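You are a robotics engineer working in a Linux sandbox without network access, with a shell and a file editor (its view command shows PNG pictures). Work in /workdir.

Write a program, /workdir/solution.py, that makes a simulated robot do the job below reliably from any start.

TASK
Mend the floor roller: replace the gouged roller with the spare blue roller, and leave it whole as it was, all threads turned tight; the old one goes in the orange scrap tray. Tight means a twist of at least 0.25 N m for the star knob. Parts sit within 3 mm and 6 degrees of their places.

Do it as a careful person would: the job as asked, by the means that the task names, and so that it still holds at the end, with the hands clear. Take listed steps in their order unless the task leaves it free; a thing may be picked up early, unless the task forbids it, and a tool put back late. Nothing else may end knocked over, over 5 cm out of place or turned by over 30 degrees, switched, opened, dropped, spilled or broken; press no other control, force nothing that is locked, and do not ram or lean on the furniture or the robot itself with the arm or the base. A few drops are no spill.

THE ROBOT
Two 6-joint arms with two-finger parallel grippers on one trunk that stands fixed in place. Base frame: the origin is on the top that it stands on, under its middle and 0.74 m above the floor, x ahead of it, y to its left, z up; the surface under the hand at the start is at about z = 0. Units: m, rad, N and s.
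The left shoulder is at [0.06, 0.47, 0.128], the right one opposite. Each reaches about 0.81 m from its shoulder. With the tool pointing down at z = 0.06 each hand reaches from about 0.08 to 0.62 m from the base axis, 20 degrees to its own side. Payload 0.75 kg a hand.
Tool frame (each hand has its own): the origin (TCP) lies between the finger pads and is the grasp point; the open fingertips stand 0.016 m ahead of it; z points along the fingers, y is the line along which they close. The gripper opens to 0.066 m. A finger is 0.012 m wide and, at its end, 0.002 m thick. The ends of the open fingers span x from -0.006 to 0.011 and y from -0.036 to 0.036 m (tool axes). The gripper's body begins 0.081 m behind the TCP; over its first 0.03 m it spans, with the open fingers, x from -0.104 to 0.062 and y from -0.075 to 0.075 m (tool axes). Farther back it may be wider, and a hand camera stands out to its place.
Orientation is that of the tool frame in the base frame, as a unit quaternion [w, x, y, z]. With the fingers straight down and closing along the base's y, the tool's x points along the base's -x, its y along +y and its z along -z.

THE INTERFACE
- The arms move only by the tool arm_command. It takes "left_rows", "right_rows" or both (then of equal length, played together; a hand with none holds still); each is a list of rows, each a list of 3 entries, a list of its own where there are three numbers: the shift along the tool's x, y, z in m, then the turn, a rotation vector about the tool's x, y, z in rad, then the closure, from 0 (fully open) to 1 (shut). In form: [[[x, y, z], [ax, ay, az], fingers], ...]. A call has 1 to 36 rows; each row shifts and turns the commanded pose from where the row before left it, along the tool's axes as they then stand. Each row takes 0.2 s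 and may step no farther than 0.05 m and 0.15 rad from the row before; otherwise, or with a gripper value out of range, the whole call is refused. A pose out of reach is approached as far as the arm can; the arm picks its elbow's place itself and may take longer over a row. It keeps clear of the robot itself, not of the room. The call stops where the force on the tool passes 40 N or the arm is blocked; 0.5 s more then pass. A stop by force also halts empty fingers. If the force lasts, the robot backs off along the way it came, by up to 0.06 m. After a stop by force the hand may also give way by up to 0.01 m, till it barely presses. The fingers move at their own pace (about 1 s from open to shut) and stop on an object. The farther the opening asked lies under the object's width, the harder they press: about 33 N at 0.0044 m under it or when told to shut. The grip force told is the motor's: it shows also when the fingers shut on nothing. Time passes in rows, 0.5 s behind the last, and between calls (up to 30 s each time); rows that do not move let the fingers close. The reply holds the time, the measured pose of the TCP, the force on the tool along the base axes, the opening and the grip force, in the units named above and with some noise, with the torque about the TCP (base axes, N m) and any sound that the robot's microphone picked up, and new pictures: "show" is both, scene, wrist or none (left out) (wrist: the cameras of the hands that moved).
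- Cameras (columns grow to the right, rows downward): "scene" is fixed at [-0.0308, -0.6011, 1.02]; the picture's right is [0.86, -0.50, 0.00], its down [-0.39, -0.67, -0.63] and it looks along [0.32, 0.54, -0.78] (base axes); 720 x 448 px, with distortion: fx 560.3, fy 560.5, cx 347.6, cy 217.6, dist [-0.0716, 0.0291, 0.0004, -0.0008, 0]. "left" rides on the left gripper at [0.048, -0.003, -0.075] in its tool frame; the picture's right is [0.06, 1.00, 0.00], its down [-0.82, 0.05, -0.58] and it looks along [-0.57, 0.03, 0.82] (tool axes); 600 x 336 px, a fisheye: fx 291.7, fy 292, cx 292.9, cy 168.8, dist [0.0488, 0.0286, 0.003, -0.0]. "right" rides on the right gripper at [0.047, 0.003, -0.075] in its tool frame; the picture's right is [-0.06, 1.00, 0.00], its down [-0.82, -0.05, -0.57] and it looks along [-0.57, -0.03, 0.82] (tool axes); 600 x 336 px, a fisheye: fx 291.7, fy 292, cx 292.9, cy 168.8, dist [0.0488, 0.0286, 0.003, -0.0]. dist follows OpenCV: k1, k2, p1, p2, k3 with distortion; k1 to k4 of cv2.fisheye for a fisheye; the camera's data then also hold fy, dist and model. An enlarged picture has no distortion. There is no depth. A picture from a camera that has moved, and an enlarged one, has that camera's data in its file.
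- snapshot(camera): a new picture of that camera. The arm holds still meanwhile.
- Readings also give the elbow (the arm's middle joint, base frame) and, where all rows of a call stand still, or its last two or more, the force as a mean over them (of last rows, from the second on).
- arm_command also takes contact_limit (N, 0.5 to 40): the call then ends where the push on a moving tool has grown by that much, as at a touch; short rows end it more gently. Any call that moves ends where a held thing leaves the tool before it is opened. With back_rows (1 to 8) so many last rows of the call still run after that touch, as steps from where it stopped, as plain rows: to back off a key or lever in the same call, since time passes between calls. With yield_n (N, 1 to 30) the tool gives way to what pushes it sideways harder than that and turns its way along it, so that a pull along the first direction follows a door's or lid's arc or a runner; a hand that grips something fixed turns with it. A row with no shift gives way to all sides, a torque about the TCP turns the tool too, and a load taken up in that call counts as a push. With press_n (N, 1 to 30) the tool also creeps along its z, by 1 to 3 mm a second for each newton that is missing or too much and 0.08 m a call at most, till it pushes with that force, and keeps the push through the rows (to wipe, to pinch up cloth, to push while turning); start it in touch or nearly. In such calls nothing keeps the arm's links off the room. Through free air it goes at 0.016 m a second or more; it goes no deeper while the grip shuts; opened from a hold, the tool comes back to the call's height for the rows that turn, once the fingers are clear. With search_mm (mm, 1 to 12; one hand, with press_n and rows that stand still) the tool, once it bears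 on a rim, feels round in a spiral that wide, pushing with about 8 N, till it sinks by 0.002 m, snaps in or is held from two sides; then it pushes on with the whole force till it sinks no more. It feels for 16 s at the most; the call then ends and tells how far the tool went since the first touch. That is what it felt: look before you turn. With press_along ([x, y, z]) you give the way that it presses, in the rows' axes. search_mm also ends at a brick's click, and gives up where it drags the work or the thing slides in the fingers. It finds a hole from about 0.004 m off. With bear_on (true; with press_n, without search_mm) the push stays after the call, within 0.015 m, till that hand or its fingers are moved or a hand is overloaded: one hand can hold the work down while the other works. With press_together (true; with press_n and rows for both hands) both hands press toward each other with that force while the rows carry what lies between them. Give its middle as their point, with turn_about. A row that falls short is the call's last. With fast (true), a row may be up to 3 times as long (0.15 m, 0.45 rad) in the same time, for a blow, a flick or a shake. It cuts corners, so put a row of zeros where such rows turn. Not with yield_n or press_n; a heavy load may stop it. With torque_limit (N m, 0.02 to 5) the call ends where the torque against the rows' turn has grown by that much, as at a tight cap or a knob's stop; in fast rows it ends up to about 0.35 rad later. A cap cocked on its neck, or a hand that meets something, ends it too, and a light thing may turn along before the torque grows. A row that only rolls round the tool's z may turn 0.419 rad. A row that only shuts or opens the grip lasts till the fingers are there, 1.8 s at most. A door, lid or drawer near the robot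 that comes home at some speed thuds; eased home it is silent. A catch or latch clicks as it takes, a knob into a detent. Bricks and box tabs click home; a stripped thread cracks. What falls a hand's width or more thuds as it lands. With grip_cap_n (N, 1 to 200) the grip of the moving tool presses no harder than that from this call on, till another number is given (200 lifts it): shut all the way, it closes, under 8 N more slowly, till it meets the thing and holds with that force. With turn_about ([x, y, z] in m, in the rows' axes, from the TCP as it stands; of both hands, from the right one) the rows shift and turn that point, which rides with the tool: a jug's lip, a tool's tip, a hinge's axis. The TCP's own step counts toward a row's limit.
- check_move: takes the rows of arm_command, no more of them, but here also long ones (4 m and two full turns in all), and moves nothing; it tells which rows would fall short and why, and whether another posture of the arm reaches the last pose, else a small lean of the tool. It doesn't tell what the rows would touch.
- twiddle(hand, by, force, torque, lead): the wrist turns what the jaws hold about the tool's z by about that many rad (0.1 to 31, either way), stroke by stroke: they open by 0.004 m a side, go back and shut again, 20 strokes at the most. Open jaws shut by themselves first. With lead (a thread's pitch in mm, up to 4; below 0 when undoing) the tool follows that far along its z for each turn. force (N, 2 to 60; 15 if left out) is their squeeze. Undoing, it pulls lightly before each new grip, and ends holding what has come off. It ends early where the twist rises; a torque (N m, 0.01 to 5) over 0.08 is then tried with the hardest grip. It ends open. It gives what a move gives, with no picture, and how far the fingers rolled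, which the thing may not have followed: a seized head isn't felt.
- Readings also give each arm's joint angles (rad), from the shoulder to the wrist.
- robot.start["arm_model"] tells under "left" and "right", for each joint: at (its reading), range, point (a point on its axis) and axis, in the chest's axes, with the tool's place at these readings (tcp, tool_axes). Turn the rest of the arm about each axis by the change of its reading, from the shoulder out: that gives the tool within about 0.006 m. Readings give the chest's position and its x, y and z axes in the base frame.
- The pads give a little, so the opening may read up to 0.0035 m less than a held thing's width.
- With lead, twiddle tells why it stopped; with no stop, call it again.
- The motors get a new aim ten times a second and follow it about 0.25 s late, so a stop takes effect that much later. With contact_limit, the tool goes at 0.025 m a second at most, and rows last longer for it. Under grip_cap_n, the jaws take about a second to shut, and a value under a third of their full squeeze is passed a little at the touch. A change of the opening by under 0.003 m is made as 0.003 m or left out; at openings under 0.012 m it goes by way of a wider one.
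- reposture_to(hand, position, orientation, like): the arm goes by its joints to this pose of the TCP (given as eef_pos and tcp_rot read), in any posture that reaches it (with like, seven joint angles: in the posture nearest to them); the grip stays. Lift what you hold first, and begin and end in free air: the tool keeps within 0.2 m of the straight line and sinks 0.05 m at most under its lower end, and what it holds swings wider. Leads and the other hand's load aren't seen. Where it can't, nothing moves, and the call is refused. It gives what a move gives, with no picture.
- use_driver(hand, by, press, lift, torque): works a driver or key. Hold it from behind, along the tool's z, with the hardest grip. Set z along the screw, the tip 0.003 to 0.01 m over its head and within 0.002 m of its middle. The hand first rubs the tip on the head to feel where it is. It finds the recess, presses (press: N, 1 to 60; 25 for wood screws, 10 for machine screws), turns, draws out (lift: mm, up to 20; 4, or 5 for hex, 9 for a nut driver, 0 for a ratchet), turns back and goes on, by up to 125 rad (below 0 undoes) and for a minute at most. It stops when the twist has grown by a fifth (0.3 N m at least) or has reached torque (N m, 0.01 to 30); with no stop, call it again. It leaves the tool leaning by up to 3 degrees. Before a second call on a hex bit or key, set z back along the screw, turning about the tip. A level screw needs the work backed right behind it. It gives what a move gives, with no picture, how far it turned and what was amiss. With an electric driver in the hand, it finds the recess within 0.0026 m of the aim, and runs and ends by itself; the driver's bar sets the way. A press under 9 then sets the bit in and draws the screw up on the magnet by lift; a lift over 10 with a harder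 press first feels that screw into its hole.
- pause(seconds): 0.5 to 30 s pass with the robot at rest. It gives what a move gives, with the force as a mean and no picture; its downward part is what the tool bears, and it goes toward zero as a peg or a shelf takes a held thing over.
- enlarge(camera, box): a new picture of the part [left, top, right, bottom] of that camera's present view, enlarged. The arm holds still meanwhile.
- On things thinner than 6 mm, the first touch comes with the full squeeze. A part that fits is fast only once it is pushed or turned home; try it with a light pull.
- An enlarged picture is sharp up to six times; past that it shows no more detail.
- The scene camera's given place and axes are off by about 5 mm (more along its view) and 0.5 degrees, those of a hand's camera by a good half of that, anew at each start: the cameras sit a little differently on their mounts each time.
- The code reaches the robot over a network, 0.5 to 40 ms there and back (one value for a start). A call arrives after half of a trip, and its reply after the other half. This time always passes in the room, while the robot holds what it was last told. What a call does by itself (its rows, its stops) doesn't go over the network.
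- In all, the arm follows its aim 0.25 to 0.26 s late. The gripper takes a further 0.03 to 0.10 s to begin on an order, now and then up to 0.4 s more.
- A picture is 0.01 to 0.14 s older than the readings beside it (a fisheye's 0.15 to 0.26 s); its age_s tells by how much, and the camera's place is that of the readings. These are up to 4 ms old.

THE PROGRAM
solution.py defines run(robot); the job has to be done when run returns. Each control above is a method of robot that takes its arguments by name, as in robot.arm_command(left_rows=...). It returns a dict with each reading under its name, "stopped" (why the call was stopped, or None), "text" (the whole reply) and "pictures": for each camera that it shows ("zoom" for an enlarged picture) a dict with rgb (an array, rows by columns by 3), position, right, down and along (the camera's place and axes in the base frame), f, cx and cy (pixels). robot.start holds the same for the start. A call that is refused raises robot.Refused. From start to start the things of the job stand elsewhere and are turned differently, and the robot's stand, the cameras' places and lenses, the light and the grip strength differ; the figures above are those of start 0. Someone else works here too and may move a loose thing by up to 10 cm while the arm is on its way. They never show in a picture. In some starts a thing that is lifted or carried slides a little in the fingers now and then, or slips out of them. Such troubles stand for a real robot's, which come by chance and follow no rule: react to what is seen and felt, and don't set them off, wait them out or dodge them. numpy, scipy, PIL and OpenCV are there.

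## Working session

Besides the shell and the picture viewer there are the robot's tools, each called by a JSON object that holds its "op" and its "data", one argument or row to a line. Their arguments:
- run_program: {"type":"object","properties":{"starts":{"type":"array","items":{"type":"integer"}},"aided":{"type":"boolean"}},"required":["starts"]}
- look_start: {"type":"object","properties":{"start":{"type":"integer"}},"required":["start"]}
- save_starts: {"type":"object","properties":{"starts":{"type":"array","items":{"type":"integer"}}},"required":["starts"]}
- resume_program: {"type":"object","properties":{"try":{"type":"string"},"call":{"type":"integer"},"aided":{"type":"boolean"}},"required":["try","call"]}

Start 0 reads:
t: 0.0
left_eef_pos: [0.3006, 0.47, 0.3251]
left_tcp_rot: [-0.005, -0.001, 1.0, 0.001]
left_contact_force: [0.3, 0.1, 0.2]
left_moment: [-0.02, 0.02, 0.02]
left_opening: 0.066
left_gripper_force: 0.1
left_joint angles: [0.002, -0.333, 0.0, 1.587, -0.002, 1.901, 0.003]
left_elbow: [0.0179, 0.4699, 0.4309]
right_eef_pos: [0.3005, -0.4702, 0.3251]
right_tcp_rot: [-0.005, -0.001, 1.0, -0.001]
right_contact_force: [0.0, 0.0, 0.2]
right_moment: [0.0, 0.02, -0.01]
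right_opening: 0.066
right_gripper_force: 0.1
right_joint angles: [0.0, -0.333, 0.0, 1.587, -0.002, 1.901, -0.003]
right_elbow: [0.0182, -0.4699, 0.431]
chest position: [0.0, -0.0001, 0.1281]
chest axes: [[1.0, 0.0, 0.0], [0.0, 1.0, 0.0], [0.0, 0.0, 1.0]]
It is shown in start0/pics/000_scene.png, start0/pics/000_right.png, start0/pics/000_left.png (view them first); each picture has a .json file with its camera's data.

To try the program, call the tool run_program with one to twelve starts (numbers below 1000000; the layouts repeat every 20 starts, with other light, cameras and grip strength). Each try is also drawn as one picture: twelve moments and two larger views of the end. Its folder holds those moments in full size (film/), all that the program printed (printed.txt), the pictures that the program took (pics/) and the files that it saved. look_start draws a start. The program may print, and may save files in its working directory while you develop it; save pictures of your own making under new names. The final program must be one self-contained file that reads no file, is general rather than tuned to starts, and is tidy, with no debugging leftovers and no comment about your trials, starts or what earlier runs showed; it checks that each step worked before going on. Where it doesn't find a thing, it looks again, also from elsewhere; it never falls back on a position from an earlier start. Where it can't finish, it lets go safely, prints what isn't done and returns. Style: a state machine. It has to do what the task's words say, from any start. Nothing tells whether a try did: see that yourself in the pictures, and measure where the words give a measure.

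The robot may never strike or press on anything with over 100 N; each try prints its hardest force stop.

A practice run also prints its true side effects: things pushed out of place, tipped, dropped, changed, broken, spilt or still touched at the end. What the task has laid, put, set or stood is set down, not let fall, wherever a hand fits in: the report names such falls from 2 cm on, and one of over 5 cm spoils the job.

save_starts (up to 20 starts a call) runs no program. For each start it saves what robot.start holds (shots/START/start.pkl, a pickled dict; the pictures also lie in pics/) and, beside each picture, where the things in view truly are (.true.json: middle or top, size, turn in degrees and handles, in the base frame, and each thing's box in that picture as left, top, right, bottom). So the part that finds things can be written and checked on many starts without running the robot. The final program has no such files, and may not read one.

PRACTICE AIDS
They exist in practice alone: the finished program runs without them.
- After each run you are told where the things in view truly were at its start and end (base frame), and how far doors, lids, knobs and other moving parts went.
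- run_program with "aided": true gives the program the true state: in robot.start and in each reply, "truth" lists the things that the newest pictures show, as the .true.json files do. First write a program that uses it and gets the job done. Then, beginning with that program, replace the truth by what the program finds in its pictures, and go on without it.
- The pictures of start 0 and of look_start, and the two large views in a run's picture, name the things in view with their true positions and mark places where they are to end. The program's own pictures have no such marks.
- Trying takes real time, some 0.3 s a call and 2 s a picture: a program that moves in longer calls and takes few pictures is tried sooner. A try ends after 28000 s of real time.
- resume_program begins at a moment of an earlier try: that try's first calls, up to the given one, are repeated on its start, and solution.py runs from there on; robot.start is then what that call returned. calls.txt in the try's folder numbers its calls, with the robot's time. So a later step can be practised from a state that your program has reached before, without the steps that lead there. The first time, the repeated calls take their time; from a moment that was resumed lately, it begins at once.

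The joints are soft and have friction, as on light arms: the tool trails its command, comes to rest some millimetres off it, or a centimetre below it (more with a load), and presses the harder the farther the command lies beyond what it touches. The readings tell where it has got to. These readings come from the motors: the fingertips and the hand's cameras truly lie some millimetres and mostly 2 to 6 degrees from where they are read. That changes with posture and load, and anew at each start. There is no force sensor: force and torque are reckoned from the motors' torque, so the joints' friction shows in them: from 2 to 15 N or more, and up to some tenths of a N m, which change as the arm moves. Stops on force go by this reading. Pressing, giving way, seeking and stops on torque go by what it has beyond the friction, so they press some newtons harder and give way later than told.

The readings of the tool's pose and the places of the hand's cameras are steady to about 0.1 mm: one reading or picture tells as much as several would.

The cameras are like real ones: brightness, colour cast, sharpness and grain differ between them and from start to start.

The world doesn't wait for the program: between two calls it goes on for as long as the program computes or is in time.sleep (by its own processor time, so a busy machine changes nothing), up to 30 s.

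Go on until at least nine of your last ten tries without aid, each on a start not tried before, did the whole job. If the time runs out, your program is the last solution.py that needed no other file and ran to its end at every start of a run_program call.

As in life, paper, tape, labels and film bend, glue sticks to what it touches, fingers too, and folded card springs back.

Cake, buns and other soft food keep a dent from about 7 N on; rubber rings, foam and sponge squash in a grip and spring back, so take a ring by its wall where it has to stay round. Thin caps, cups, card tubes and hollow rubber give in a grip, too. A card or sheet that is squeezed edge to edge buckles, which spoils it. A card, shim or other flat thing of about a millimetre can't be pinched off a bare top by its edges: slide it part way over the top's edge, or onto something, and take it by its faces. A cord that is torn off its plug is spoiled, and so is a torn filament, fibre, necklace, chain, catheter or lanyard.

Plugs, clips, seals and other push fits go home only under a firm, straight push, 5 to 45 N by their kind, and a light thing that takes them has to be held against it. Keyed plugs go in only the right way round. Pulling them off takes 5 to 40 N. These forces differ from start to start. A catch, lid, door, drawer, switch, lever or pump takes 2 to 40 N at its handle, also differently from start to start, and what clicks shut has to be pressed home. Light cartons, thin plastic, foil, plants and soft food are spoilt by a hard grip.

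```bash
cd /workdir; ls -laR . | head -50; cat start0/pics/*.json; nproc; free -g; python3 -c "import cv2, scipy, numpy; print(cv2.__version__, scipy.__version__, numpy.__version__)"; pip list 2>/dev/null
```

```text
.:
total 16
drwxr-xr-x  4 agent agent 4096 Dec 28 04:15 .
drwxr-xr-x 22 root  root  4096 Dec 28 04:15 ..
drwxr-xr-x  2 agent agent 4096 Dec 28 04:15 pics
drwxr-xr-x  3 agent agent 4096 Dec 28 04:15 start0

./pics:
total 8
drwxr-xr-x 2 agent agent 4096 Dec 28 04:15 .
drwxr-xr-x 4 agent agent 4096 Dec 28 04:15 ..

./start0:
total 12
drwxr-xr-x 3 agent agent 4096 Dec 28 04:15 .
drwxr-xr-x 4 agent agent 4096 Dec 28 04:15 ..
drwxr-xr-x 2 agent agent 4096 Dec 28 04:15 pics

./start0/pics:
total 1052
drwxr-xr-x 2 agent agent   4096 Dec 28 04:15 .
drwxr-xr-x 3 agent agent   4096 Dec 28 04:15 ..
-rw-r--r-- 1 agent agent    269 Jan  1  1970 000_left.json
-rw-r--r-- 1 agent agent 274613 Jan  1  1970 000_left.png
-rw-r--r-- 1 agent agent    272 Jan  1  1970 000_right.json
-rw-r--r-- 1 agent agent 295185 Jan  1  1970 000_right.png
-rw-r--r-- 1 agent agent    276 Jan  1  1970 000_scene.json
-rw-r--r-- 1 agent agent 475539 Jan  1  1970 000_scene.png
{"position": [0.2544, 0.4656, 0.4018], "right": [-0.0615, 0.9981, 0.0019], "down": [0.8222, 0.0496, 0.5672], "along": [0.566, 0.0365, -0.8236], "f": 291.7, "cx": 292.9, "cy": 168.8, "fy": 292.0, "dist": [0.0488, 0.0286, 0.003, -0.0], "model": "fisheye", "age_s": 0.174}{"position": [0.2532, -0.4678, 0.4009], "right": [0.0582, 0.9983, -0.0025], "down": [0.8229, -0.0465, 0.5663], "along": [0.5652, -0.035, -0.8242], "f": 291.7, "cx": 292.9, "cy": 168.8, "fy": 292.0, "dist": [0.0488, 0.0286, 0.003, -0.0], "model": "fisheye", "age_s": 0.241}{"position": [-0.0308, -0.6011, 1.02], "right": [0.8643, -0.503, 0.0], "down": [-0.3916, -0.6729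, -0.6276], "along": [0.3157, 0.5424, -0.7786], "f": 560.3, "cx": 347.6, "cy": 217.6, "fy": 560.5, "dist": [-0.0716, 0.0291, 0.0004, -0.0008, 0], "model": "radial", "age_s": 0.104}2
               total        used        free      shared  buff/cache   available
Mem:               3           0           3           0           0           3
Swap:              0           0           0
4.12.0 1.16.1 2.3.5
```

View /workdir/start0/pics/000_scene.png

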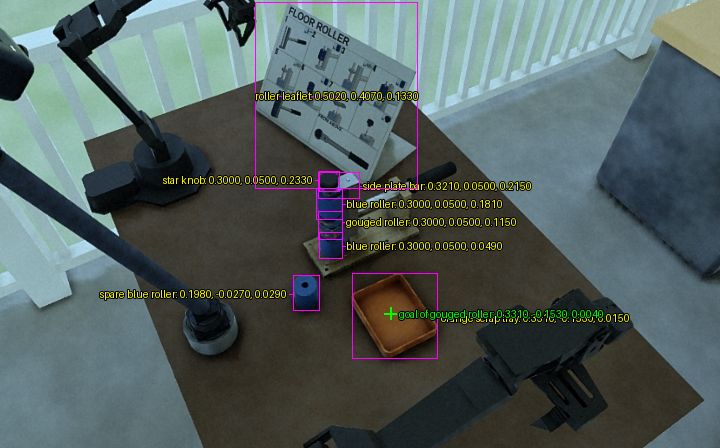

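View /workdir/start0/pics/000_right.png

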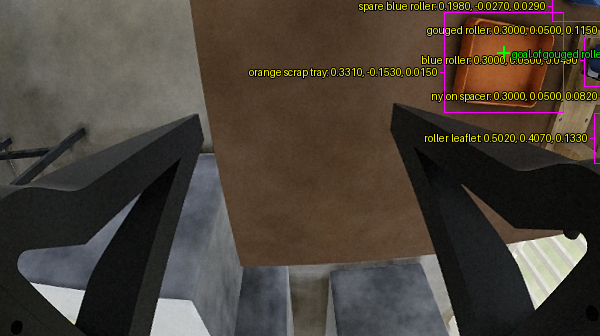

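View /workdir/start0/pics/000_left.png

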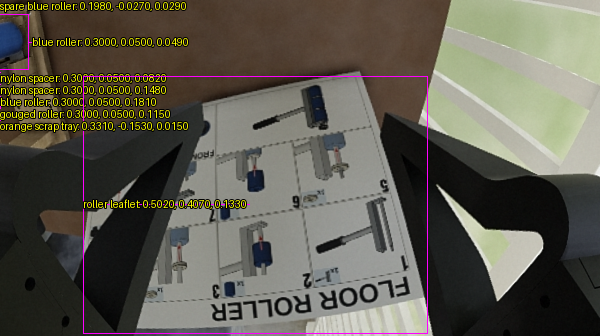

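{"op": "save_starts", "data": {
  "starts": [0,1,2,3,4,5,6,7,8,9,10,11,12,13,14,15,16,17,18,19]
}}

```text
shots/0: start.pkl, pics/000_scene.true.json, pics/000_right.true.json, pics/000_left.true.json
shots/1: start.pkl, pics/000_scene.true.json, pics/000_right.true.json, pics/000_left.true.json
shots/2: start.pkl, pics/000_scene.true.json, pics/000_right.true.json, pics/000_left.true.json
shots/3: start.pkl, pics/000_scene.true.json, pics/000_right.true.json, pics/000_left.true.json
shots/4: start.pkl, pics/000_scene.true.json, pics/000_right.true.json, pics/000_left.true.json
shots/5: start.pkl, pics/000_scene.true.json, pics/000_right.true.json, pics/000_left.true.json
shots/6: start.pkl, pics/000_scene.true.json, pics/000_right.true.json, pics/000_left.true.json
shots/7: start.pkl, pics/000_scene.true.json, pics/000_right.true.json, pics/000_left.true.json
shots/8: start.pkl, pics/000_scene.true.json, pics/000_right.true.json, pics/000_left.true.json
shots/9: start.pkl, pics/000_scene.true.json, pics/000_right.true.json, pics/000_left.true.json
shots/10: start.pkl, pics/000_scene.true.json, pics/000_right.true.json, pics/000_left.true.json
shots/11: start.pkl, pics/000_scene.true.json, pics/000_right.true.json, pics/000_left.true.json
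shots/12: start.pkl, pics/000_scene.true.json, pics/000_right.true.json, pics/000_left.true.json
shots/13: start.pkl, pics/000_scene.true.json, pics/000_right.true.json, pics/000_left.true.json
shots/14: start.pkl, pics/000_scene.true.json, pics/000_right.true.json, pics/000_left.true.json
shots/15: start.pkl, pics/000_scene.true.json, pics/000_right.true.json, pics/000_left.true.json
shots/16: start.pkl, pics/000_scene.true.json, pics/000_right.true.json, pics/000_left.true.json
shots/17: start.pkl, pics/000_scene.true.json, pics/000_right.true.json, pics/000_left.true.json
shots/18: start.pkl, pics/000_scene.true.json, pics/000_right.true.json, pics/000_left.true.json
shots/19: start.pkl, pics/000_scene.true.json, pics/000_right.true.json, pics/000_left.true.json
```

```bash
cd /workdir; ls shots/0 shots/0/pics; cat shots/0/pics/000_scene.true.json; echo; python3 -c "
import pickle
d=pickle.load(open('shots/0/start.pkl','rb'))
for k,v in d.items():
    if k=='pictures':
        for c,p in v.items(): print(c,{a:(b if a!='rgb' else b.shape) for a,b in p.items()})
    else: print(k,':',v)
"
```

```text
shots/0:
pics
start.pkl

shots/0/pics:
000_left.json
000_left.png
000_left.true.json
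000_right.json
000_right.png
000_right.true.json
000_scene.json
000_scene.png
000_scene.true.json
{"time_s": 0.0, "things": [{"name": "blue roller", "centre": [0.3, 0.05, 0.049], "size": [0.05, 0.048, 0.058], "yaw": -90.0, "tilt": 0, "foot_top_z": [0.02, 0.078], "box": [319, 232, 342, 258]}, {"name": "nylon spacer", "centre": [0.3, 0.05, 0.082], "size": [0.038, 0.036, 0.008], "yaw": -90.0, "tilt": 0, "foot_top_z": [0.078, 0.086]}, {"name": "spare blue roller", "centre": [0.198, -0.027, 0.029], "size": [0.05, 0.048, 0.058], "yaw": 62.0, "tilt": 0, "foot_top_z": [0.0, 0.058], "box": [293, 275, 319, 310]}, {"name": "nylon spacer", "centre": [0.3, 0.05, 0.148], "size": [0.038, 0.036, 0.008], "yaw": -90.0, "tilt": 0, "foot_top_z": [0.144, 0.152]}, {"name": "blue roller", "centre": [0.3, 0.05, 0.181], "size": [0.05, 0.048, 0.058], "yaw": -90.0, "tilt": 0, "foot_top_z": [0.152, 0.21], "box": [316, 188, 342, 219]}, {"name": "side plate bar", "centre": [0.321, 0.05, 0.215], "size": [0.032, 0.074, 0.008], "yaw": -90.0, "tilt": 0, "foot_top_z": [0.211, 0.219], "box": [318, 172, 359, 198]}, {"name": "star knob", "centre": [0.3, 0.05, 0.233], "size": [0.04, 0.04, 0.028], "yaw": -90.0, "tilt": 0, "foot_top_z": [0.219, 0.247], "box": [319, 171, 339, 191]}, {"name": "gouged roller", "centre": [0.3, 0.05, 0.115], "size": [0.05, 0.048, 0.058], "yaw": -90.0, "tilt": 0, "foot_top_z": [0.086, 0.144], "box": [318, 211, 342, 239]}, {"name": "scrap", "top": [0.331, -0.153, 0.004], "size": [0.144, 0.114], "yaw": 88.0}, {"name": "roller leaflet", "centre": [0.502, 0.407, 0.133], "size": [0.42, 0.193, 0.265], "yaw": -74.0, "tilt": 0, "foot_top_z": [0.0, 0.265], "box": [255, 2, 417, 188]}, {"name": "orange scrap tray", "centre": [0.331, -0.153, 0.015], "size": [0.15, 0.12, 0.03], "yaw": 88.0, "tilt":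 0, "foot_top_z": [0.0, 0.03], "box": [352, 273, 437, 358]}]}
stopped : None
text : t: 0.0
left_eef_pos: [0.3006, 0.47, 0.3251]
left_tcp_rot: [-0.005, -0.001, 1.0, 0.001]
left_contact_force: [0.3, 0.1, 0.2]
left_moment: [-0.02, 0.02, 0.02]
left_opening: 0.066
left_gripper_force: 0.1
left_joint angles: [0.002, -0.333, 0.0, 1.587, -0.002, 1.901, 0.003]
left_elbow: [0.0179, 0.4699, 0.4309]
right_eef_pos: [0.3005, -0.4702, 0.3251]
right_tcp_rot: [-0.005, -0.001, 1.0, -0.001]
right_contact_force: [0.0, 0.0, 0.2]
right_moment: [0.0, 0.02, -0.01]
right_opening: 0.066
right_gripper_force: 0.1
right_joint angles: [0.0, -0.333, 0.0, 1.587, -0.002, 1.901, -0.003]
right_elbow: [0.0182, -0.4699, 0.431]
chest position: [0.0, -0.0001, 0.1281]
chest axes: [[1.0, 0.0, 0.0], [0.0, 1.0, 0.0], [0.0, 0.0, 1.0]]
t : 0.0
left_eef_pos : [0.3006, 0.47, 0.3251]
left_tcp_rot : [-0.005, -0.001, 1.0, 0.001]
left_contact_force : [0.3, 0.1, 0.2]
left_moment : [-0.02, 0.02, 0.02]
left_opening : 0.066
left_gripper_force : 0.1
left_joint angles : [0.002, -0.333, 0.0, 1.587, -0.002, 1.901, 0.003]
left_elbow : [0.0179, 0.4699, 0.4309]
right_eef_pos : [0.3005, -0.4702, 0.3251]
right_tcp_rot : [-0.005, -0.001, 1.0, -0.001]
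right_contact_force : [0.0, 0.0, 0.2]
right_moment : [0.0, 0.02, -0.01]
right_opening : 0.066
right_gripper_force : 0.1
right_joint angles : [0.0, -0.333, 0.0, 1.587, -0.002, 1.901, -0.003]
right_elbow : [0.0182, -0.4699, 0.431]
chest position : [0.0, -0.0001, 0.1281]
chest axes : [[1.0, 0.0, 0.0], [0.0, 1.0, 0.0], [0.0, 0.0, 1.0]]
scene {'position': array([-0.0308, -0.6011,  1.02  ]), 'right': array([ 0.8643, -0.503 ,  0.    ]), 'down': array([-0.3916, -0.6729, -0.6276]), 'along': array([ 0.3157,  0.5424, -0.7786]), 'f': 560.3, 'cx': 347.6, 'cy': 217.6, 'fy': 560.5, 'dist': array([-0.0716,  0.0291,  0.0004, -0.0008,  0.    ]), 'model': 'radial', 'age_s': 0.104, 'rgb': (448, 720, 3)}
right {'position': array([ 0.2532, -0.4678,  0.4009]), 'right': array([ 0.0582,  0.9983, -0.0025]), 'down': array([ 0.8229, -0.0465,  0.5663]), 'along': array([ 0.5652, -0.035 , -0.8242]), 'f': 291.7, 'cx': 292.9, 'cy': 168.8, 'fy': 292.0, 'dist': array([ 0.0488,  0.0286,  0.003 , -0.    ]), 'model': 'fisheye', 'age_s': 0.241, 'rgb': (336, 600, 3)}
left {'position': array([0.2544, 0.4656, 0.4018]), 'right': array([-0.0615,  0.9981,  0.0019]), 'down': array([0.8222, 0.0496, 0.5672]), 'along': array([ 0.566 ,  0.0365, -0.8236]), 'f': 291.7, 'cx': 292.9, 'cy': 168.8, 'fy': 292.0, 'dist': array([ 0.0488,  0.0286,  0.003 , -0.    ]), 'model': 'fisheye', 'age_s': 0.174, 'rgb': (336, 600, 3)}
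arm_model : {'left': {'at': [0.00175, -0.33406, 0.00017, 1.58633, -0.00157, 1.90031, 0.00279], 'range': [[-3.05433, 3.05433], [-1.81514, 1.22173], [0.0, 0.0], [0.03491, 3.10669], [-3.05433, 3.05433], [-1.8326, 2.19911], [-3.05433, 3.05433]], 'point': [[0.06, 0.47, -0.048], [0.06, 0.47, 0.0], [0.06, 0.47, 0.0], [0.0179, 0.4701, 0.303], [0.2078, 0.4697, 0.3656], [0.3028, 0.4696, 0.3969], [0.3017, 0.4697, 0.2922]], 'axis': [[0.0, 0.0, -1.0], [0.0017, 1.0, 0.0], [0.0, 0.0, 0.0], [0.0017, 1.0, 0.0], [-0.9497, 0.0017, -0.3132], [0.0013, 1.0, 0.0015], [0.0109, -0.0015, 0.9999]], 'slides': [False, False, False, False, False, False, False], 'tcp': [0.3007, 0.4699, 0.1972], 'tool_axes': [[-0.9999, -0.0024, 0.0101], [-0.0023, 1.0, 0.0015], [-0.0101, 0.0015, -0.9999]]}, 'right': {'at': [0.00035, -0.33371, 0.0, 1.5865, -0.00209, 1.90084, -0.00332], 'range': [[-3.05433, 3.05433], [-1.81514, 1.22173], [0.0, 0.0], [0.03491, 3.10669], [-3.05433, 3.05433], [-1.8326, 2.19911], [-3.05433, 3.05433]], 'point': [[0.06, -0.47, -0.048], [0.06, -0.47, 0.0], [0.06, -0.47, 0.0], [0.018, -0.47, 0.303], [0.208, -0.4699, 0.3655], [0.303, -0.4699, 0.3968], [0.3017, -0.4701, 0.2921]], 'axis': [[0.0, 0.0, 1.0], [-0.0003, 1.0, 0.0], [0.0, 0.0, 0.0], [-0.0003, 1.0, 0.0], [0.9499, 0.0003, 0.3127], [0.0003, 1.0, -0.002], [-0.012, -0.002, -0.9999]], 'slides': [False, False, False, False, False, False, False], 'tcp': [0.3006, -0.4703, 0.1971], 'tool_axes': [[-0.9999, -0.0022, 0.0112], [-0.0022, 1.0, -0.002], [-0.0112, -0.002, -0.9999]]}}
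```

```bash
cd /workdir; python3 -c "
import json
for s in range(20):
    d=json.load(open(f'shots/{s}/pics/000_scene.true.json'))
    print('---',s)
    L=d if isinstance(d,list) else d.get('things',d)
    for t in L: print('  ',{k:v for k,v in t.items() if k!='box'})
" | head -150
```

```text
--- 0
   {'name': 'blue roller', 'centre': [0.3, 0.05, 0.049], 'size': [0.05, 0.048, 0.058], 'yaw': -90.0, 'tilt': 0, 'foot_top_z': [0.02, 0.078]}
   {'name': 'nylon spacer', 'centre': [0.3, 0.05, 0.082], 'size': [0.038, 0.036, 0.008], 'yaw': -90.0, 'tilt': 0, 'foot_top_z': [0.078, 0.086]}
   {'name': 'spare blue roller', 'centre': [0.198, -0.027, 0.029], 'size': [0.05, 0.048, 0.058], 'yaw': 62.0, 'tilt': 0, 'foot_top_z': [0.0, 0.058]}
   {'name': 'nylon spacer', 'centre': [0.3, 0.05, 0.148], 'size': [0.038, 0.036, 0.008], 'yaw': -90.0, 'tilt': 0, 'foot_top_z': [0.144, 0.152]}
   {'name': 'blue roller', 'centre': [0.3, 0.05, 0.181], 'size': [0.05, 0.048, 0.058], 'yaw': -90.0, 'tilt': 0, 'foot_top_z': [0.152, 0.21]}
   {'name': 'side plate bar', 'centre': [0.321, 0.05, 0.215], 'size': [0.032, 0.074, 0.008], 'yaw': -90.0, 'tilt': 0, 'foot_top_z': [0.211, 0.219]}
   {'name': 'star knob', 'centre': [0.3, 0.05, 0.233], 'size': [0.04, 0.04, 0.028], 'yaw': -90.0, 'tilt': 0, 'foot_top_z': [0.219, 0.247]}
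   {'name': 'gouged roller', 'centre': [0.3, 0.05, 0.115], 'size': [0.05, 0.048, 0.058], 'yaw': -90.0, 'tilt': 0, 'foot_top_z': [0.086, 0.144]}
   {'name': 'scrap', 'top': [0.331, -0.153, 0.004], 'size': [0.144, 0.114], 'yaw': 88.0}
   {'name': 'roller leaflet', 'centre': [0.502, 0.407, 0.133], 'size': [0.42, 0.193, 0.265], 'yaw': -74.0, 'tilt': 0, 'foot_top_z': [0.0, 0.265]}
   {'name': 'orange scrap tray', 'centre': [0.331, -0.153, 0.015], 'size': [0.15, 0.12, 0.03], 'yaw': 88.0, 'tilt': 0, 'foot_top_z': [0.0, 0.03]}
--- 1
   {'name': 'blue roller', 'centre': [0.25, 0.1, 0.049], 'size': [0.05, 0.048, 0.058], 'yaw': -90.0, 'tilt': 0, 'foot_top_z': [0.02, 0.078]}
   {'name': 'nylon spacer', 'centre': [0.25, 0.1, 0.082], 'size': [0.038, 0.036, 0.008], 'yaw': -90.0, 'tilt': 0, 'foot_top_z': [0.078, 0.086]}
   {'name': 'spare blue roller', 'centre': [0.285, -0.016, 0.029], 'size': [0.05, 0.048, 0.058], 'yaw': -58.0, 'tilt': 0, 'foot_top_z': [0.0, 0.058]}
   {'name': 'nylon spacer', 'centre': [0.25, 0.1, 0.148], 'size': [0.038, 0.036, 0.008], 'yaw': -90.0, 'tilt': 0, 'foot_top_z': [0.144, 0.152]}
   {'name': 'blue roller', 'centre': [0.25, 0.1, 0.181], 'size': [0.05, 0.048, 0.058], 'yaw': -90.0, 'tilt': 0, 'foot_top_z': [0.152, 0.21]}
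   {'name': 'side plate bar', 'centre': [0.271, 0.1, 0.215], 'size': [0.032, 0.074, 0.008], 'yaw': -90.0, 'tilt': 0, 'foot_top_z': [0.211, 0.219]}
   {'name': 'star knob', 'centre': [0.25, 0.1, 0.233], 'size': [0.04, 0.04, 0.028], 'yaw': -90.0, 'tilt': 0, 'foot_top_z': [0.219, 0.247]}
   {'name': 'gouged roller', 'centre': [0.25, 0.1, 0.115], 'size': [0.05, 0.048, 0.058], 'yaw': -90.0, 'tilt': 0, 'foot_top_z': [0.086, 0.144]}
   {'name': 'scrap', 'top': [0.241, -0.163, 0.004], 'size': [0.144, 0.114], 'yaw': -126.0}
   {'name': 'hand roller frame', 'centre': [0.4, 0.1, 0.121], 'size': [0.036, 0.331, 0.218], 'yaw': -90.0, 'tilt': 0, 'foot_top_z': [0.012, 0.23]}
   {'name': 'roller leaflet', 'centre': [0.482, 0.433, 0.133], 'size': [0.42, 0.193, 0.265], 'yaw': -90.0, 'tilt': 0, 'foot_top_z': [0.0, 0.265]}
   {'name': 'orange scrap tray', 'centre': [0.241, -0.163, 0.015], 'size': [0.15, 0.12, 0.03], 'yaw': -126.0, 'tilt': 0, 'foot_top_z': [0.0, 0.03]}
--- 2
   {'name': 'blue roller', 'centre': [0.3, 0.1, 0.049], 'size': [0.05, 0.048, 0.058], 'yaw': -90.0, 'tilt': 0, 'foot_top_z': [0.02, 0.078]}
   {'name': 'spare blue roller', 'centre': [0.346, -0.012, 0.029], 'size': [0.05, 0.048, 0.058], 'yaw': 83.0, 'tilt': 0, 'foot_top_z': [0.0, 0.058]}
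   {'name': 'blue roller', 'centre': [0.3, 0.1, 0.181], 'size': [0.05, 0.048, 0.058], 'yaw': -90.0, 'tilt': 0, 'foot_top_z': [0.152, 0.21]}
   {'name': 'side plate bar', 'centre': [0.321, 0.1, 0.215], 'size': [0.032, 0.074, 0.008], 'yaw': -90.0, 'tilt': 0, 'foot_top_z': [0.211, 0.219]}
   {'name': 'star knob', 'centre': [0.3, 0.1, 0.233], 'size': [0.04, 0.04, 0.028], 'yaw': -90.0, 'tilt': 0, 'foot_top_z': [0.219, 0.247]}
   {'name': 'gouged roller', 'centre': [0.3, 0.1, 0.115], 'size': [0.05, 0.048, 0.058], 'yaw': -90.0, 'tilt': 0, 'foot_top_z': [0.086, 0.144]}
   {'name': 'scrap', 'top': [0.291, -0.152, 0.004], 'size': [0.144, 0.114], 'yaw': 47.0}
   {'name': 'hand roller frame', 'centre': [0.45, 0.1, 0.121], 'size': [0.036, 0.331, 0.218], 'yaw': -90.0, 'tilt': 0, 'foot_top_z': [0.012, 0.23]}
--- 3
   {'name': 'blue roller', 'centre': [0.2, 0.0, 0.049], 'size': [0.05, 0.048, 0.058], 'yaw': -90.0, 'tilt': 0, 'foot_top_z': [0.02, 0.078]}
   {'name': 'nylon spacer', 'centre': [0.2, 0.0, 0.082], 'size': [0.038, 0.036, 0.008], 'yaw': -90.0, 'tilt': 0, 'foot_top_z': [0.078, 0.086]}
   {'name': 'spare blue roller', 'centre': [0.194, -0.098, 0.029], 'size': [0.05, 0.048, 0.058], 'yaw': -94.0, 'tilt': 0, 'foot_top_z': [0.0, 0.058]}
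   {'name': 'nylon spacer', 'centre': [0.2, 0.0, 0.148], 'size': [0.038, 0.036, 0.008], 'yaw': -90.0, 'tilt': 0, 'foot_top_z': [0.144, 0.152]}
   {'name': 'blue roller', 'centre': [0.2, 0.0, 0.181], 'size': [0.05, 0.048, 0.058], 'yaw': -90.0, 'tilt': 0, 'foot_top_z': [0.152, 0.21]}
   {'name': 'side plate bar', 'centre': [0.221, 0.0, 0.215], 'size': [0.032, 0.074, 0.008], 'yaw': -90.0, 'tilt': 0, 'foot_top_z': [0.211, 0.219]}
   {'name': 'star knob', 'centre': [0.2, 0.0, 0.233], 'size': [0.04, 0.04, 0.028], 'yaw': -90.0, 'tilt': 0, 'foot_top_z': [0.219, 0.247]}
   {'name': 'gouged roller', 'centre': [0.2, 0.0, 0.115], 'size': [0.05, 0.048, 0.058], 'yaw': -90.0, 'tilt': 0, 'foot_top_z': [0.086, 0.144]}
   {'name': 'scrap', 'top': [0.3, -0.27, 0.004], 'size': [0.144, 0.114], 'yaw': -90.0}
   {'name': 'hand roller frame', 'centre': [0.35, 0.0, 0.121], 'size': [0.036, 0.331, 0.218], 'yaw': -90.0, 'tilt': 0, 'foot_top_z': [0.012, 0.23]}
   {'name': 'roller leaflet', 'centre': [0.421, 0.312, 0.133], 'size': [0.42, 0.193, 0.265], 'yaw': -108.0, 'tilt': 0, 'foot_top_z': [0.0, 0.265]}
   {'name': 'orange scrap tray', 'centre': [0.3, -0.27, 0.015], 'size': [0.15, 0.12, 0.03], 'yaw': -90.0, 'tilt': 0, 'foot_top_z': [0.0, 0.03]}
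--- 4
   {'name': 'blue roller', 'centre': [0.3, 0.0, 0.049], 'size': [0.05, 0.048, 0.058], 'yaw': -90.0, 'tilt': 0, 'foot_top_z': [0.02, 0.078]}
   {'name': 'nylon spacer', 'centre': [0.3, 0.0, 0.082], 'size': [0.038, 0.036, 0.008], 'yaw': -90.0, 'tilt': 0, 'foot_top_z': [0.078, 0.086]}
   {'name': 'spare blue roller', 'centre': [0.199, -0.067, 0.029], 'size': [0.05, 0.048, 0.058], 'yaw': -21.0, 'tilt': 0, 'foot_top_z': [0.0, 0.058]}
   {'name': 'nylon spacer', 'centre': [0.3, 0.0, 0.148], 'size': [0.038, 0.036, 0.008], 'yaw': -90.0, 'tilt': 0, 'foot_top_z': [0.144, 0.152]}
   {'name': 'blue roller', 'centre': [0.3, 0.0, 0.181], 'size': [0.05, 0.048, 0.058], 'yaw': -90.0, 'tilt': 0, 'foot_top_z': [0.152, 0.21]}
   {'name': 'side plate bar', 'centre': [0.321, 0.0, 0.215], 'size': [0.032, 0.074, 0.008], 'yaw': -90.0, 'tilt': 0, 'foot_top_z': [0.211, 0.219]}
   {'name': 'star knob', 'centre': [0.3, 0.0, 0.233], 'size': [0.04, 0.04, 0.028], 'yaw': -90.0, 'tilt': 0, 'foot_top_z': [0.219, 0.247]}
   {'name': 'gouged roller', 'centre': [0.3, 0.0, 0.115], 'size': [0.05, 0.048, 0.058], 'yaw': -90.0, 'tilt': 0, 'foot_top_z': [0.086, 0.144]}
   {'name': 'scrap', 'top': [0.253, -0.28, 0.004], 'size': [0.144, 0.114], 'yaw': 46.0}
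   {'name': 'roller leaflet', 'centre': [0.528, 0.359, 0.133], 'size': [0.42, 0.193, 0.265], 'yaw': -106.0, 'tilt': 0, 'foot_top_z': [0.0, 0.265]}
   {'name': 'hand roller frame', 'centre': [0.45, 0.0, 0.121], 'size': [0.036, 0.331, 0.218], 'yaw': -90.0, 'tilt': 0, 'foot_top_z': [0.012, 0.23]}
   {'name': 'orange scrap tray', 'centre': [0.253, -0.28, 0.015], 'size': [0.15, 0.12, 0.03], 'yaw': 46.0, 'tilt': 0, 'foot_top_z': [0.0, 0.03]}
--- 5
   {'name': 'blue roller', 'centre': [0.3, 0.05, 0.049], 'size': [0.05, 0.048, 0.058], 'yaw': -90.0, 'tilt': 0, 'foot_top_z': [0.02, 0.078]}
   {'name': 'nylon spacer', 'centre': [0.3, 0.05, 0.082], 'size': [0.038, 0.036, 0.008], 'yaw': -90.0, 'tilt': 0, 'foot_top_z': [0.078, 0.086]}
   {'name': 'spare blue roller', 'centre': [0.114, -0.067, 0.029], 'size': [0.05, 0.048, 0.058], 'yaw': -178.0, 'tilt': 0, 'foot_top_z': [0.0, 0.058]}
   {'name': 'nylon spacer', 'centre': [0.3, 0.05, 0.148], 'size': [0.038, 0.036, 0.008], 'yaw': -90.0, 'tilt': 0, 'foot_top_z': [0.144, 0.152]}
   {'name': 'blue roller', 'centre': [0.3, 0.05, 0.181], 'size': [0.05, 0.048, 0.058], 'yaw': -90.0, 'tilt': 0, 'foot_top_z': [0.152, 0.21]}
   {'name': 'side plate bar', 'centre': [0.321, 0.05, 0.215], 'size': [0.032, 0.074, 0.008], 'yaw': -90.0, 'tilt': 0, 'foot_top_z': [0.211, 0.219]}
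   {'name': 'star knob', 'centre': [0.3, 0.05, 0.233], 'size': [0.04, 0.04, 0.028], 'yaw': -90.0, 'tilt': 0, 'foot_top_z': [0.219, 0.247]}
   {'name': 'gouged roller', 'centre': [0.3, 0.05, 0.115], 'size': [0.05, 0.048, 0.058], 'yaw': -90.0, 'tilt': 0, 'foot_top_z': [0.086, 0.144]}
   {'name': 'scrap', 'top': [0.4, -0.22, 0.004], 'size': [0.144, 0.114], 'yaw': -90.0}
   {'name': 'roller leaflet', 'centre': [0.569, 0.4, 0.133], 'size': [0.42, 0.193, 0.265], 'yaw': -78.0, 'tilt': 0, 'foot_top_z': [0.0, 0.265]}
   {'name': 'orange scrap tray', 'centre': [0.4, -0.22, 0.015], 'size': [0.15, 0.12, 0.03], 'yaw': -90.0, 'tilt': 0, 'foot_top_z': [0.0, 0.03]}
--- 6
   {'name': 'blue roller', 'centre': [0.25, 0.05, 0.049], 'size': [0.05, 0.048, 0.058], 'yaw': -90.0, 'tilt': 0, 'foot_top_z': [0.02, 0.078]}
   {'name': 'nylon spacer', 'centre': [0.25, 0.05, 0.082], 'size': [0.038, 0.036, 0.008], 'yaw': -90.0, 'tilt': 0, 'foot_top_z': [0.078, 0.086]}
   {'name': 'spare blue roller', 'centre': [0.185, -0.089, 0.029], 'size': [0.05, 0.048, 0.058], 'yaw': -45.0, 'tilt': 0, 'foot_top_z': [0.0, 0.058]}
   {'name': 'nylon spacer', 'centre': [0.25, 0.05, 0.148], 'size': [0.038, 0.036, 0.008], 'yaw': -90.0, 'tilt': 0, 'foot_top_z': [0.144, 0.152]}
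   {'name': 'blue roller', 'centre': [0.25, 0.05, 0.181], 'size': [0.05, 0.048, 0.058], 'yaw': -90.0, 'tilt': 0, 'foot_top_z': [0.152, 0.21]}
   {'name': 'side plate bar', 'centre': [0.271, 0.05, 0.215], 'size': [0.032, 0.074, 0.008], 'yaw': -90.0, 'tilt': 0, 'foot_top_z': [0.211, 0.219]}
   {'name': 'star knob', 'centre': [0.25, 0.05, 0.233], 'size': [0.04, 0.04, 0.028], 'yaw': -90.0, 'tilt': 0, 'foot_top_z': [0.219, 0.247]}
   {'name': 'gouged roller', 'centre': [0.25, 0.05, 0.115], 'size': [0.05, 0.048, 0.058], 'yaw': -90.0, 'tilt': 0, 'foot_top_z': [0.086, 0.144]}
   {'name': 'scrap', 'top': [0.35, -0.22, 0.004], 'size': [0.144, 0.114], 'yaw': -90.0}
   {'name': 'roller leaflet', 'centre': [0.462, 0.381, 0.133], 'size': [0.42, 0.193, 0.265], 'yaw': -95.0, 'tilt': 0, 'foot_top_z': [0.0, 0.265]}
   {'name': 'hand roller frame', 'centre': [0.4, 0.05, 0.121], 'size': [0.036, 0.331, 0.218], 'yaw': -90.0, 'tilt': 0, 'foot_top_z': [0.012, 0.23]}
   {'name': 'orange scrap tray', 'centre': [0.35, -0.22, 0.015], 'size': [0.15, 0.12, 0.03], 'yaw': -90.0, 'tilt': 0, 'foot_top_z': [0.0, 0.03]}
--- 7
   {'name': 'blue roller', 'centre': [0.3, 0.05, 0.049], 'size': [0.05, 0.048, 0.058], 'yaw': -90.0, 'tilt': 0, 'foot_top_z': [0.02, 0.078]}
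   {'name': 'nylon spacer', 'centre': [0.3, 0.05, 0.082], 'size': [0.038, 0.036, 0.008], 'yaw': -90.0, 'tilt': 0, 'foot_top_z': [0.078, 0.086]}
   {'name': 'spare blue roller', 'centre': [0.298, -0.054, 0.029], 'size': [0.05, 0.048, 0.058], 'yaw': -157.0, 'tilt': 0, 'foot_top_z': [0.0, 0.058]}
   {'name': 'nylon spacer', 'centre': [0.3, 0.05, 0.148], 'size': [0.038, 0.036, 0.008], 'yaw': -90.0, 'tilt': 0, 'foot_top_z': [0.144, 0.152]}
   {'name': 'blue roller', 'centre': [0.3, 0.05, 0.181], 'size': [0.05, 0.048, 0.058], 'yaw': -90.0, 'tilt': 0, 'foot_top_z': [0.152, 0.21]}
   {'name': 'side plate bar', 'centre': [0.321, 0.05, 0.215], 'size': [0.032, 0.074, 0.008], 'yaw': -90.0, 'tilt': 0, 'foot_top_z': [0.211, 0.219]}
   {'name': 'star knob', 'centre': [0.3, 0.05, 0.233], 'size': [0.04, 0.04, 0.028], 'yaw': -90.0, 'tilt': 0, 'foot_top_z': [0.219, 0.247]}
   {'name': 'gouged roller', 'centre': [0.3, 0.05, 0.115], 'size': [0.05, 0.048, 0.058], 'yaw': -90.0, 'tilt': 0, 'foot_top_z': [0.086, 0.144]}
   {'name': 'scrap', 'top': [0.4, -0.22, 0.004], 'size': [0.144, 0.114], 'yaw': -90.0}
   {'name': 'roller leaflet', 'centre': [0.56, 0.38, 0.133], 'size': [0.42, 0.193, 0.265], 'yaw': -85.0, 'tilt': 0, 'foot_top_z': [0.0, 0.265]}
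   {'name': 'orange scrap tray', 'centre': [0.4, -0.22, 0.015], 'size': [0.15, 0.12, 0.03], 'yaw': -90.0, 'tilt': 0, 'foot_top_z': [0.0, 0.03]}
--- 8
   {'name': 'blue roller', 'centre': [0.15, 0.0, 0.049], 'size': [0.05, 0.048, 0.058], 'yaw': -90.0, 'tilt': 0, 'foot_top_z': [0.02, 0.078]}
   {'name': 'spare blue roller', 'centre': [0.14, -0.09, 0.029], 'size': [0.05, 0.048, 0.058], 'yaw': -157.0, 'tilt': 0, 'foot_top_z': [0.0, 0.058]}
   {'name': 'blue roller', 'centre': [0.15, 0.0, 0.181], 'size': [0.05, 0.048, 0.058], 'yaw': -90.0, 'tilt': 0, 'foot_top_z': [0.152, 0.21]}
   {'name': 'side plate bar', 'centre': [0.171, 0.0, 0.215], 'size': [0.032, 0.074, 0.008], 'yaw': -90.0, 'tilt': 0, 'foot_top_z': [0.211, 0.219]}
   {'name': 'star knob', 'centre': [0.15, 0.0, 0.233], 'size': [0.04, 0.04, 0.028], 'yaw': -90.0, 'tilt': 0, 'foot_top_z': [0.219, 0.247]}
   {'name': 'gouged roller', 'centre': [0.15, 0.0, 0.115], 'size': [0.05, 0.048, 0.058], 'yaw': -90.0, 'tilt': 0, 'foot_top_z': [0.086, 0.144]}
   {'name': 'scrap', 'top': [0.25, -0.27, 0.004], 'size': [0.144, 0.114], 'yaw': -90.0}
   {'name': 'hand roller frame', 'centre': [0.3, 0.0, 0.121], 'size': [0.036, 0.331, 0.218], 'yaw': -90.0, 'tilt': 0, 'foot_top_z': [0.012, 0.23]}
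   {'name': 'roller leaflet', 'centre': [0.454, 0.277, 0.133], 'size': [0.42, 0.193, 0.265], 'yaw': -82.0, 'tilt': 0, 'foot_top_z': [0.0, 0.265]}
   {'name': 'orange scrap tray', 'centre': [0.25, -0.27, 0.015], 'size': [0.15, 0.12, 0.03], 'yaw': -90.0, 'tilt': 0, 'foot_top_z': [0.0, 0.03]}
--- 9
   {'name': 'blue roller', 'centre': [0.25, 0.1, 0.049], 'size': [0.05, 0.048, 0.058], 'yaw': -90.0, 'tilt': 0, 'foot_top_z': [0.02, 0.078]}
   {'name': 'nylon spacer', 'centre': [0.25, 0.1, 0.082], 'size': [0.038, 0.036, 0.008], 'yaw': -90.0, 'tilt': 0, 'foot_top_z': [0.078, 0.086]}
   {'name': 'spare blue roller', 'centre': [0.175, -0.038, 0.029], 'size': [0.05, 0.048, 0.058], 'yaw': -107.0, 'tilt': 0, 'foot_top_z': [0.0, 0.058]}
   {'name': 'nylon spacer', 'centre': [0.25, 0.1, 0.148], 'size': [0.038, 0.036, 0.008], 'yaw': -90.0, 'tilt': 0, 'foot_top_z': [0.144, 0.152]}
   {'name': 'blue roller', 'centre': [0.25, 0.1, 0.181], 'size': [0.05, 0.048, 0.058], 'yaw': -90.0, 'tilt': 0, 'foot_top_z': [0.152, 0.21]}
   {'name': 'side plate bar', 'centre': [0.271, 0.1, 0.215], 'size': [0.032, 0.074, 0.008], 'yaw': -90.0, 'tilt': 0, 'foot_top_z': [0.211, 0.219]}
   {'name': 'star knob', 'centre': [0.25, 0.1, 0.233], 'size': [0.04, 0.04, 0.028], 'yaw': -90.0, 'tilt': 0, 'foot_top_z': [0.219, 0.247]}
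   {'name': 'gouged roller', 'centre': [0.25, 0.1, 0.115], 'size': [0.05, 0.048, 0.058], 'yaw': -90.0, 'tilt': 0, 'foot_top_z': [0.086, 0.144]}
   {'name': 'scrap', 'top': [0.35, -0.17, 0.004], 'size': [0.144, 0.114], 'yaw': -90.0}
   {'name': 'hand roller frame', 'centre': [0.4, 0.1, 0.121], 'size': [0.036, 0.331, 0.218], 'yaw': -90.0, 'tilt': 0, 'foot_top_z': [0.012, 0.23]}
   {'name': 'orange scrap tray', 'centre': [0.35, -0.17, 0.015], 'size': [0.15, 0.12, 0.03], 'yaw': -90.0, 'tilt': 0, 'foot_top_z': [0.0, 0.03]}
--- 10
   {'name': 'blue roller', 'centre': [0.2, 0.1, 0.049], 'size': [0.05, 0.048, 0.058], 'yaw': -90.0, 'tilt': 0, 'foot_top_z': [0.02, 0.078]}
   {'name': 'spare blue roller', 'centre': [0.205, -0.027, 0.029], 'size': [0.05, 0.048, 0.058], 'yaw': -39.0, 'tilt': 0, 'foot_top_z': [0.0, 0.058]}
   {'name': 'nylon spacer', 'centre': [0.2, 0.1, 0.148], 'size': [0.038, 0.036, 0.008], 'yaw': -90.0, 'tilt': 0, 'foot_top_z': [0.144, 0.152]}
   {'name': 'blue roller', 'centre': [0.2, 0.1, 0.181], 'size': [0.05, 0.048, 0.058], 'yaw': -90.0, 'tilt': 0, 'foot_top_z': [0.152, 0.21]}
   {'name': 'side plate bar', 'centre': [0.221, 0.1, 0.215], 'size': [0.032, 0.074, 0.008], 'yaw': -90.0, 'tilt': 0, 'foot_top_z': [0.211, 0.219]}
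   {'name': 'star knob', 'centre': [0.2, 0.1, 0.233], 'size': [0.04, 0.04, 0.028], 'yaw': -90.0, 'tilt': 0, 'foot_top_z': [0.219, 0.247]}
   {'name': 'gouged roller', 'centre': [0.2, 0.1, 0.115], 'size': [0.05, 0.048, 0.058], 'yaw': -90.0, 'tilt': 0, 'foot_top_z': [0.086, 0.144]}
   {'name': 'scrap', 'top': [0.3, -0.17, 0.004], 'size': [0.144, 0.114], 'yaw': -90.0}
   {'name': 'hand roller frame', 'centre': [0.35, 0.1, 0.121], 'size': [0.036, 0.331, 0.218], 'yaw': -90.0, 'tilt': 0, 'foot_top_z': [0.012, 0.23]}
   {'name': 'roller leaflet', 'centre': [0.384, 0.392, 0.133], 'size': [0.42, 0.193, 0.265], 'yaw': -107.0, 'tilt': 0, 'foot_top_z': [0.0, 0.265]}
   {'name': 'orange scrap tray', 'centre': [0.3, -0.17, 0.015], 'size': [0.15, 0.12, 0.03], 'yaw': -90.0, 'tilt': 0, 'foot_top_z': [0.0, 0.03]}
--- 11
   {'name': 'blue roller', 'centre': [0.25, 0.0, 0.049], 'size': [0.05, 0.048, 0.058], 'yaw': -90.0, 'tilt': 0, 'foot_top_z': [0.02, 0.078]}
   {'name': 'nylon spacer', 'centre': [0.25, 0.0, 0.082], 'size': [0.038, 0.036, 0.008], 'yaw': -90.0, 'tilt': 0, 'foot_top_z': [0.078, 0.086]}
   {'name': 'spare blue roller', 'centre': [0.329, 0.091, 0.029], 'size': [0.05, 0.048, 0.058], 'yaw': 100.0, 'tilt': 0, 'foot_top_z': [0.0, 0.058]}
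   {'name': 'blue roller', 'centre': [0.25, 0.0, 0.181], 'size': [0.05, 0.048, 0.058], 'yaw': -90.0, 'tilt': 0, 'foot_top_z': [0.152, 0.21]}
   {'name': 'side plate bar', 'centre': [0.271, 0.0, 0.215], 'size': [0.032, 0.074, 0.008], 'yaw': -90.0, 'tilt': 0, 'foot_top_z': [0.211, 0.219]}
   {'name': 'star knob', 'centre': [0.25, 0.0, 0.233], 'size': [0.04, 0.04, 0.028], 'yaw': -90.0, 'tilt': 0, 'foot_top_z': [0.219, 0.247]}
   {'name': 'gouged roller', 'centre': [0.25, 0.0, 0.115], 'size': [0.05, 0.048, 0.058], 'yaw': -90.0, 'tilt': 0, 'foot_top_z': [0.086, 0.144]}
   {'name': 'scrap', 'top': [0.318, -0.135, 0.004], 'size': [0.144, 0.114], 'yaw': -89.0}
   {'name': 'roller leaflet', 'centre': [0.448, 0.366, 0.133], 'size': [0.42, 0.193, 0.265], 'yaw': -72.0, 'tilt': 0, 'foot_top_z': [0.0, 0.265]}
   {'name': 'hand roller frame', 'centre': [0.4, 0.0, 0.121], 'size': [0.036, 0.331, 0.218], 'yaw': -90.0, 'tilt': 0, 'foot_top_z': [0.012, 0.23]}
   {'name': 'orange scrap tray', 'centre': [0.318, -0.135, 0.015], 'size': [0.15, 0.12, 0.03], 'yaw': -89.0, 'tilt': 0, 'foot_top_z': [0.0, 0.03]}
--- 12
   {'name': 'blue roller', 'centre': [0.25, 0.1, 0.049], 'size': [0.05, 0.048, 0.058], 'yaw': -90.0, 'tilt': 0, 'foot_top_z': [0.02, 0.078]}
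   {'name': 'nylon spacer', 'centre': [0.25, 0.1, 0.082], 'size': [0.038, 0.036, 0.008], 'yaw': -90.0, 'tilt': 0, 'foot_top_z': [0.078, 0.086]}
   {'name': 'spare blue roller', 'centre': [0.129, -0.132, 0.029], 'size': [0.05, 0.048, 0.058], 'yaw': -153.0, 'tilt': 0, 'foot_top_z': [0.0, 0.058]}
   {'name': 'nylon spacer', 'centre': [0.25, 0.1, 0.148], 'size': [0.038, 0.036, 0.008], 'yaw': -90.0, 'tilt': 0, 'foot_top_z': [0.144, 0.152]}
   {'name': 'blue roller', 'centre': [0.25, 0.1, 0.181], 'size': [0.05, 0.048, 0.058], 'yaw': -90.0, 'tilt': 0, 'foot_top_z': [0.152, 0.21]}Exception ignored on flushing sys.stdout:
BrokenPipeError: [Errno 32] Broken pipe
```

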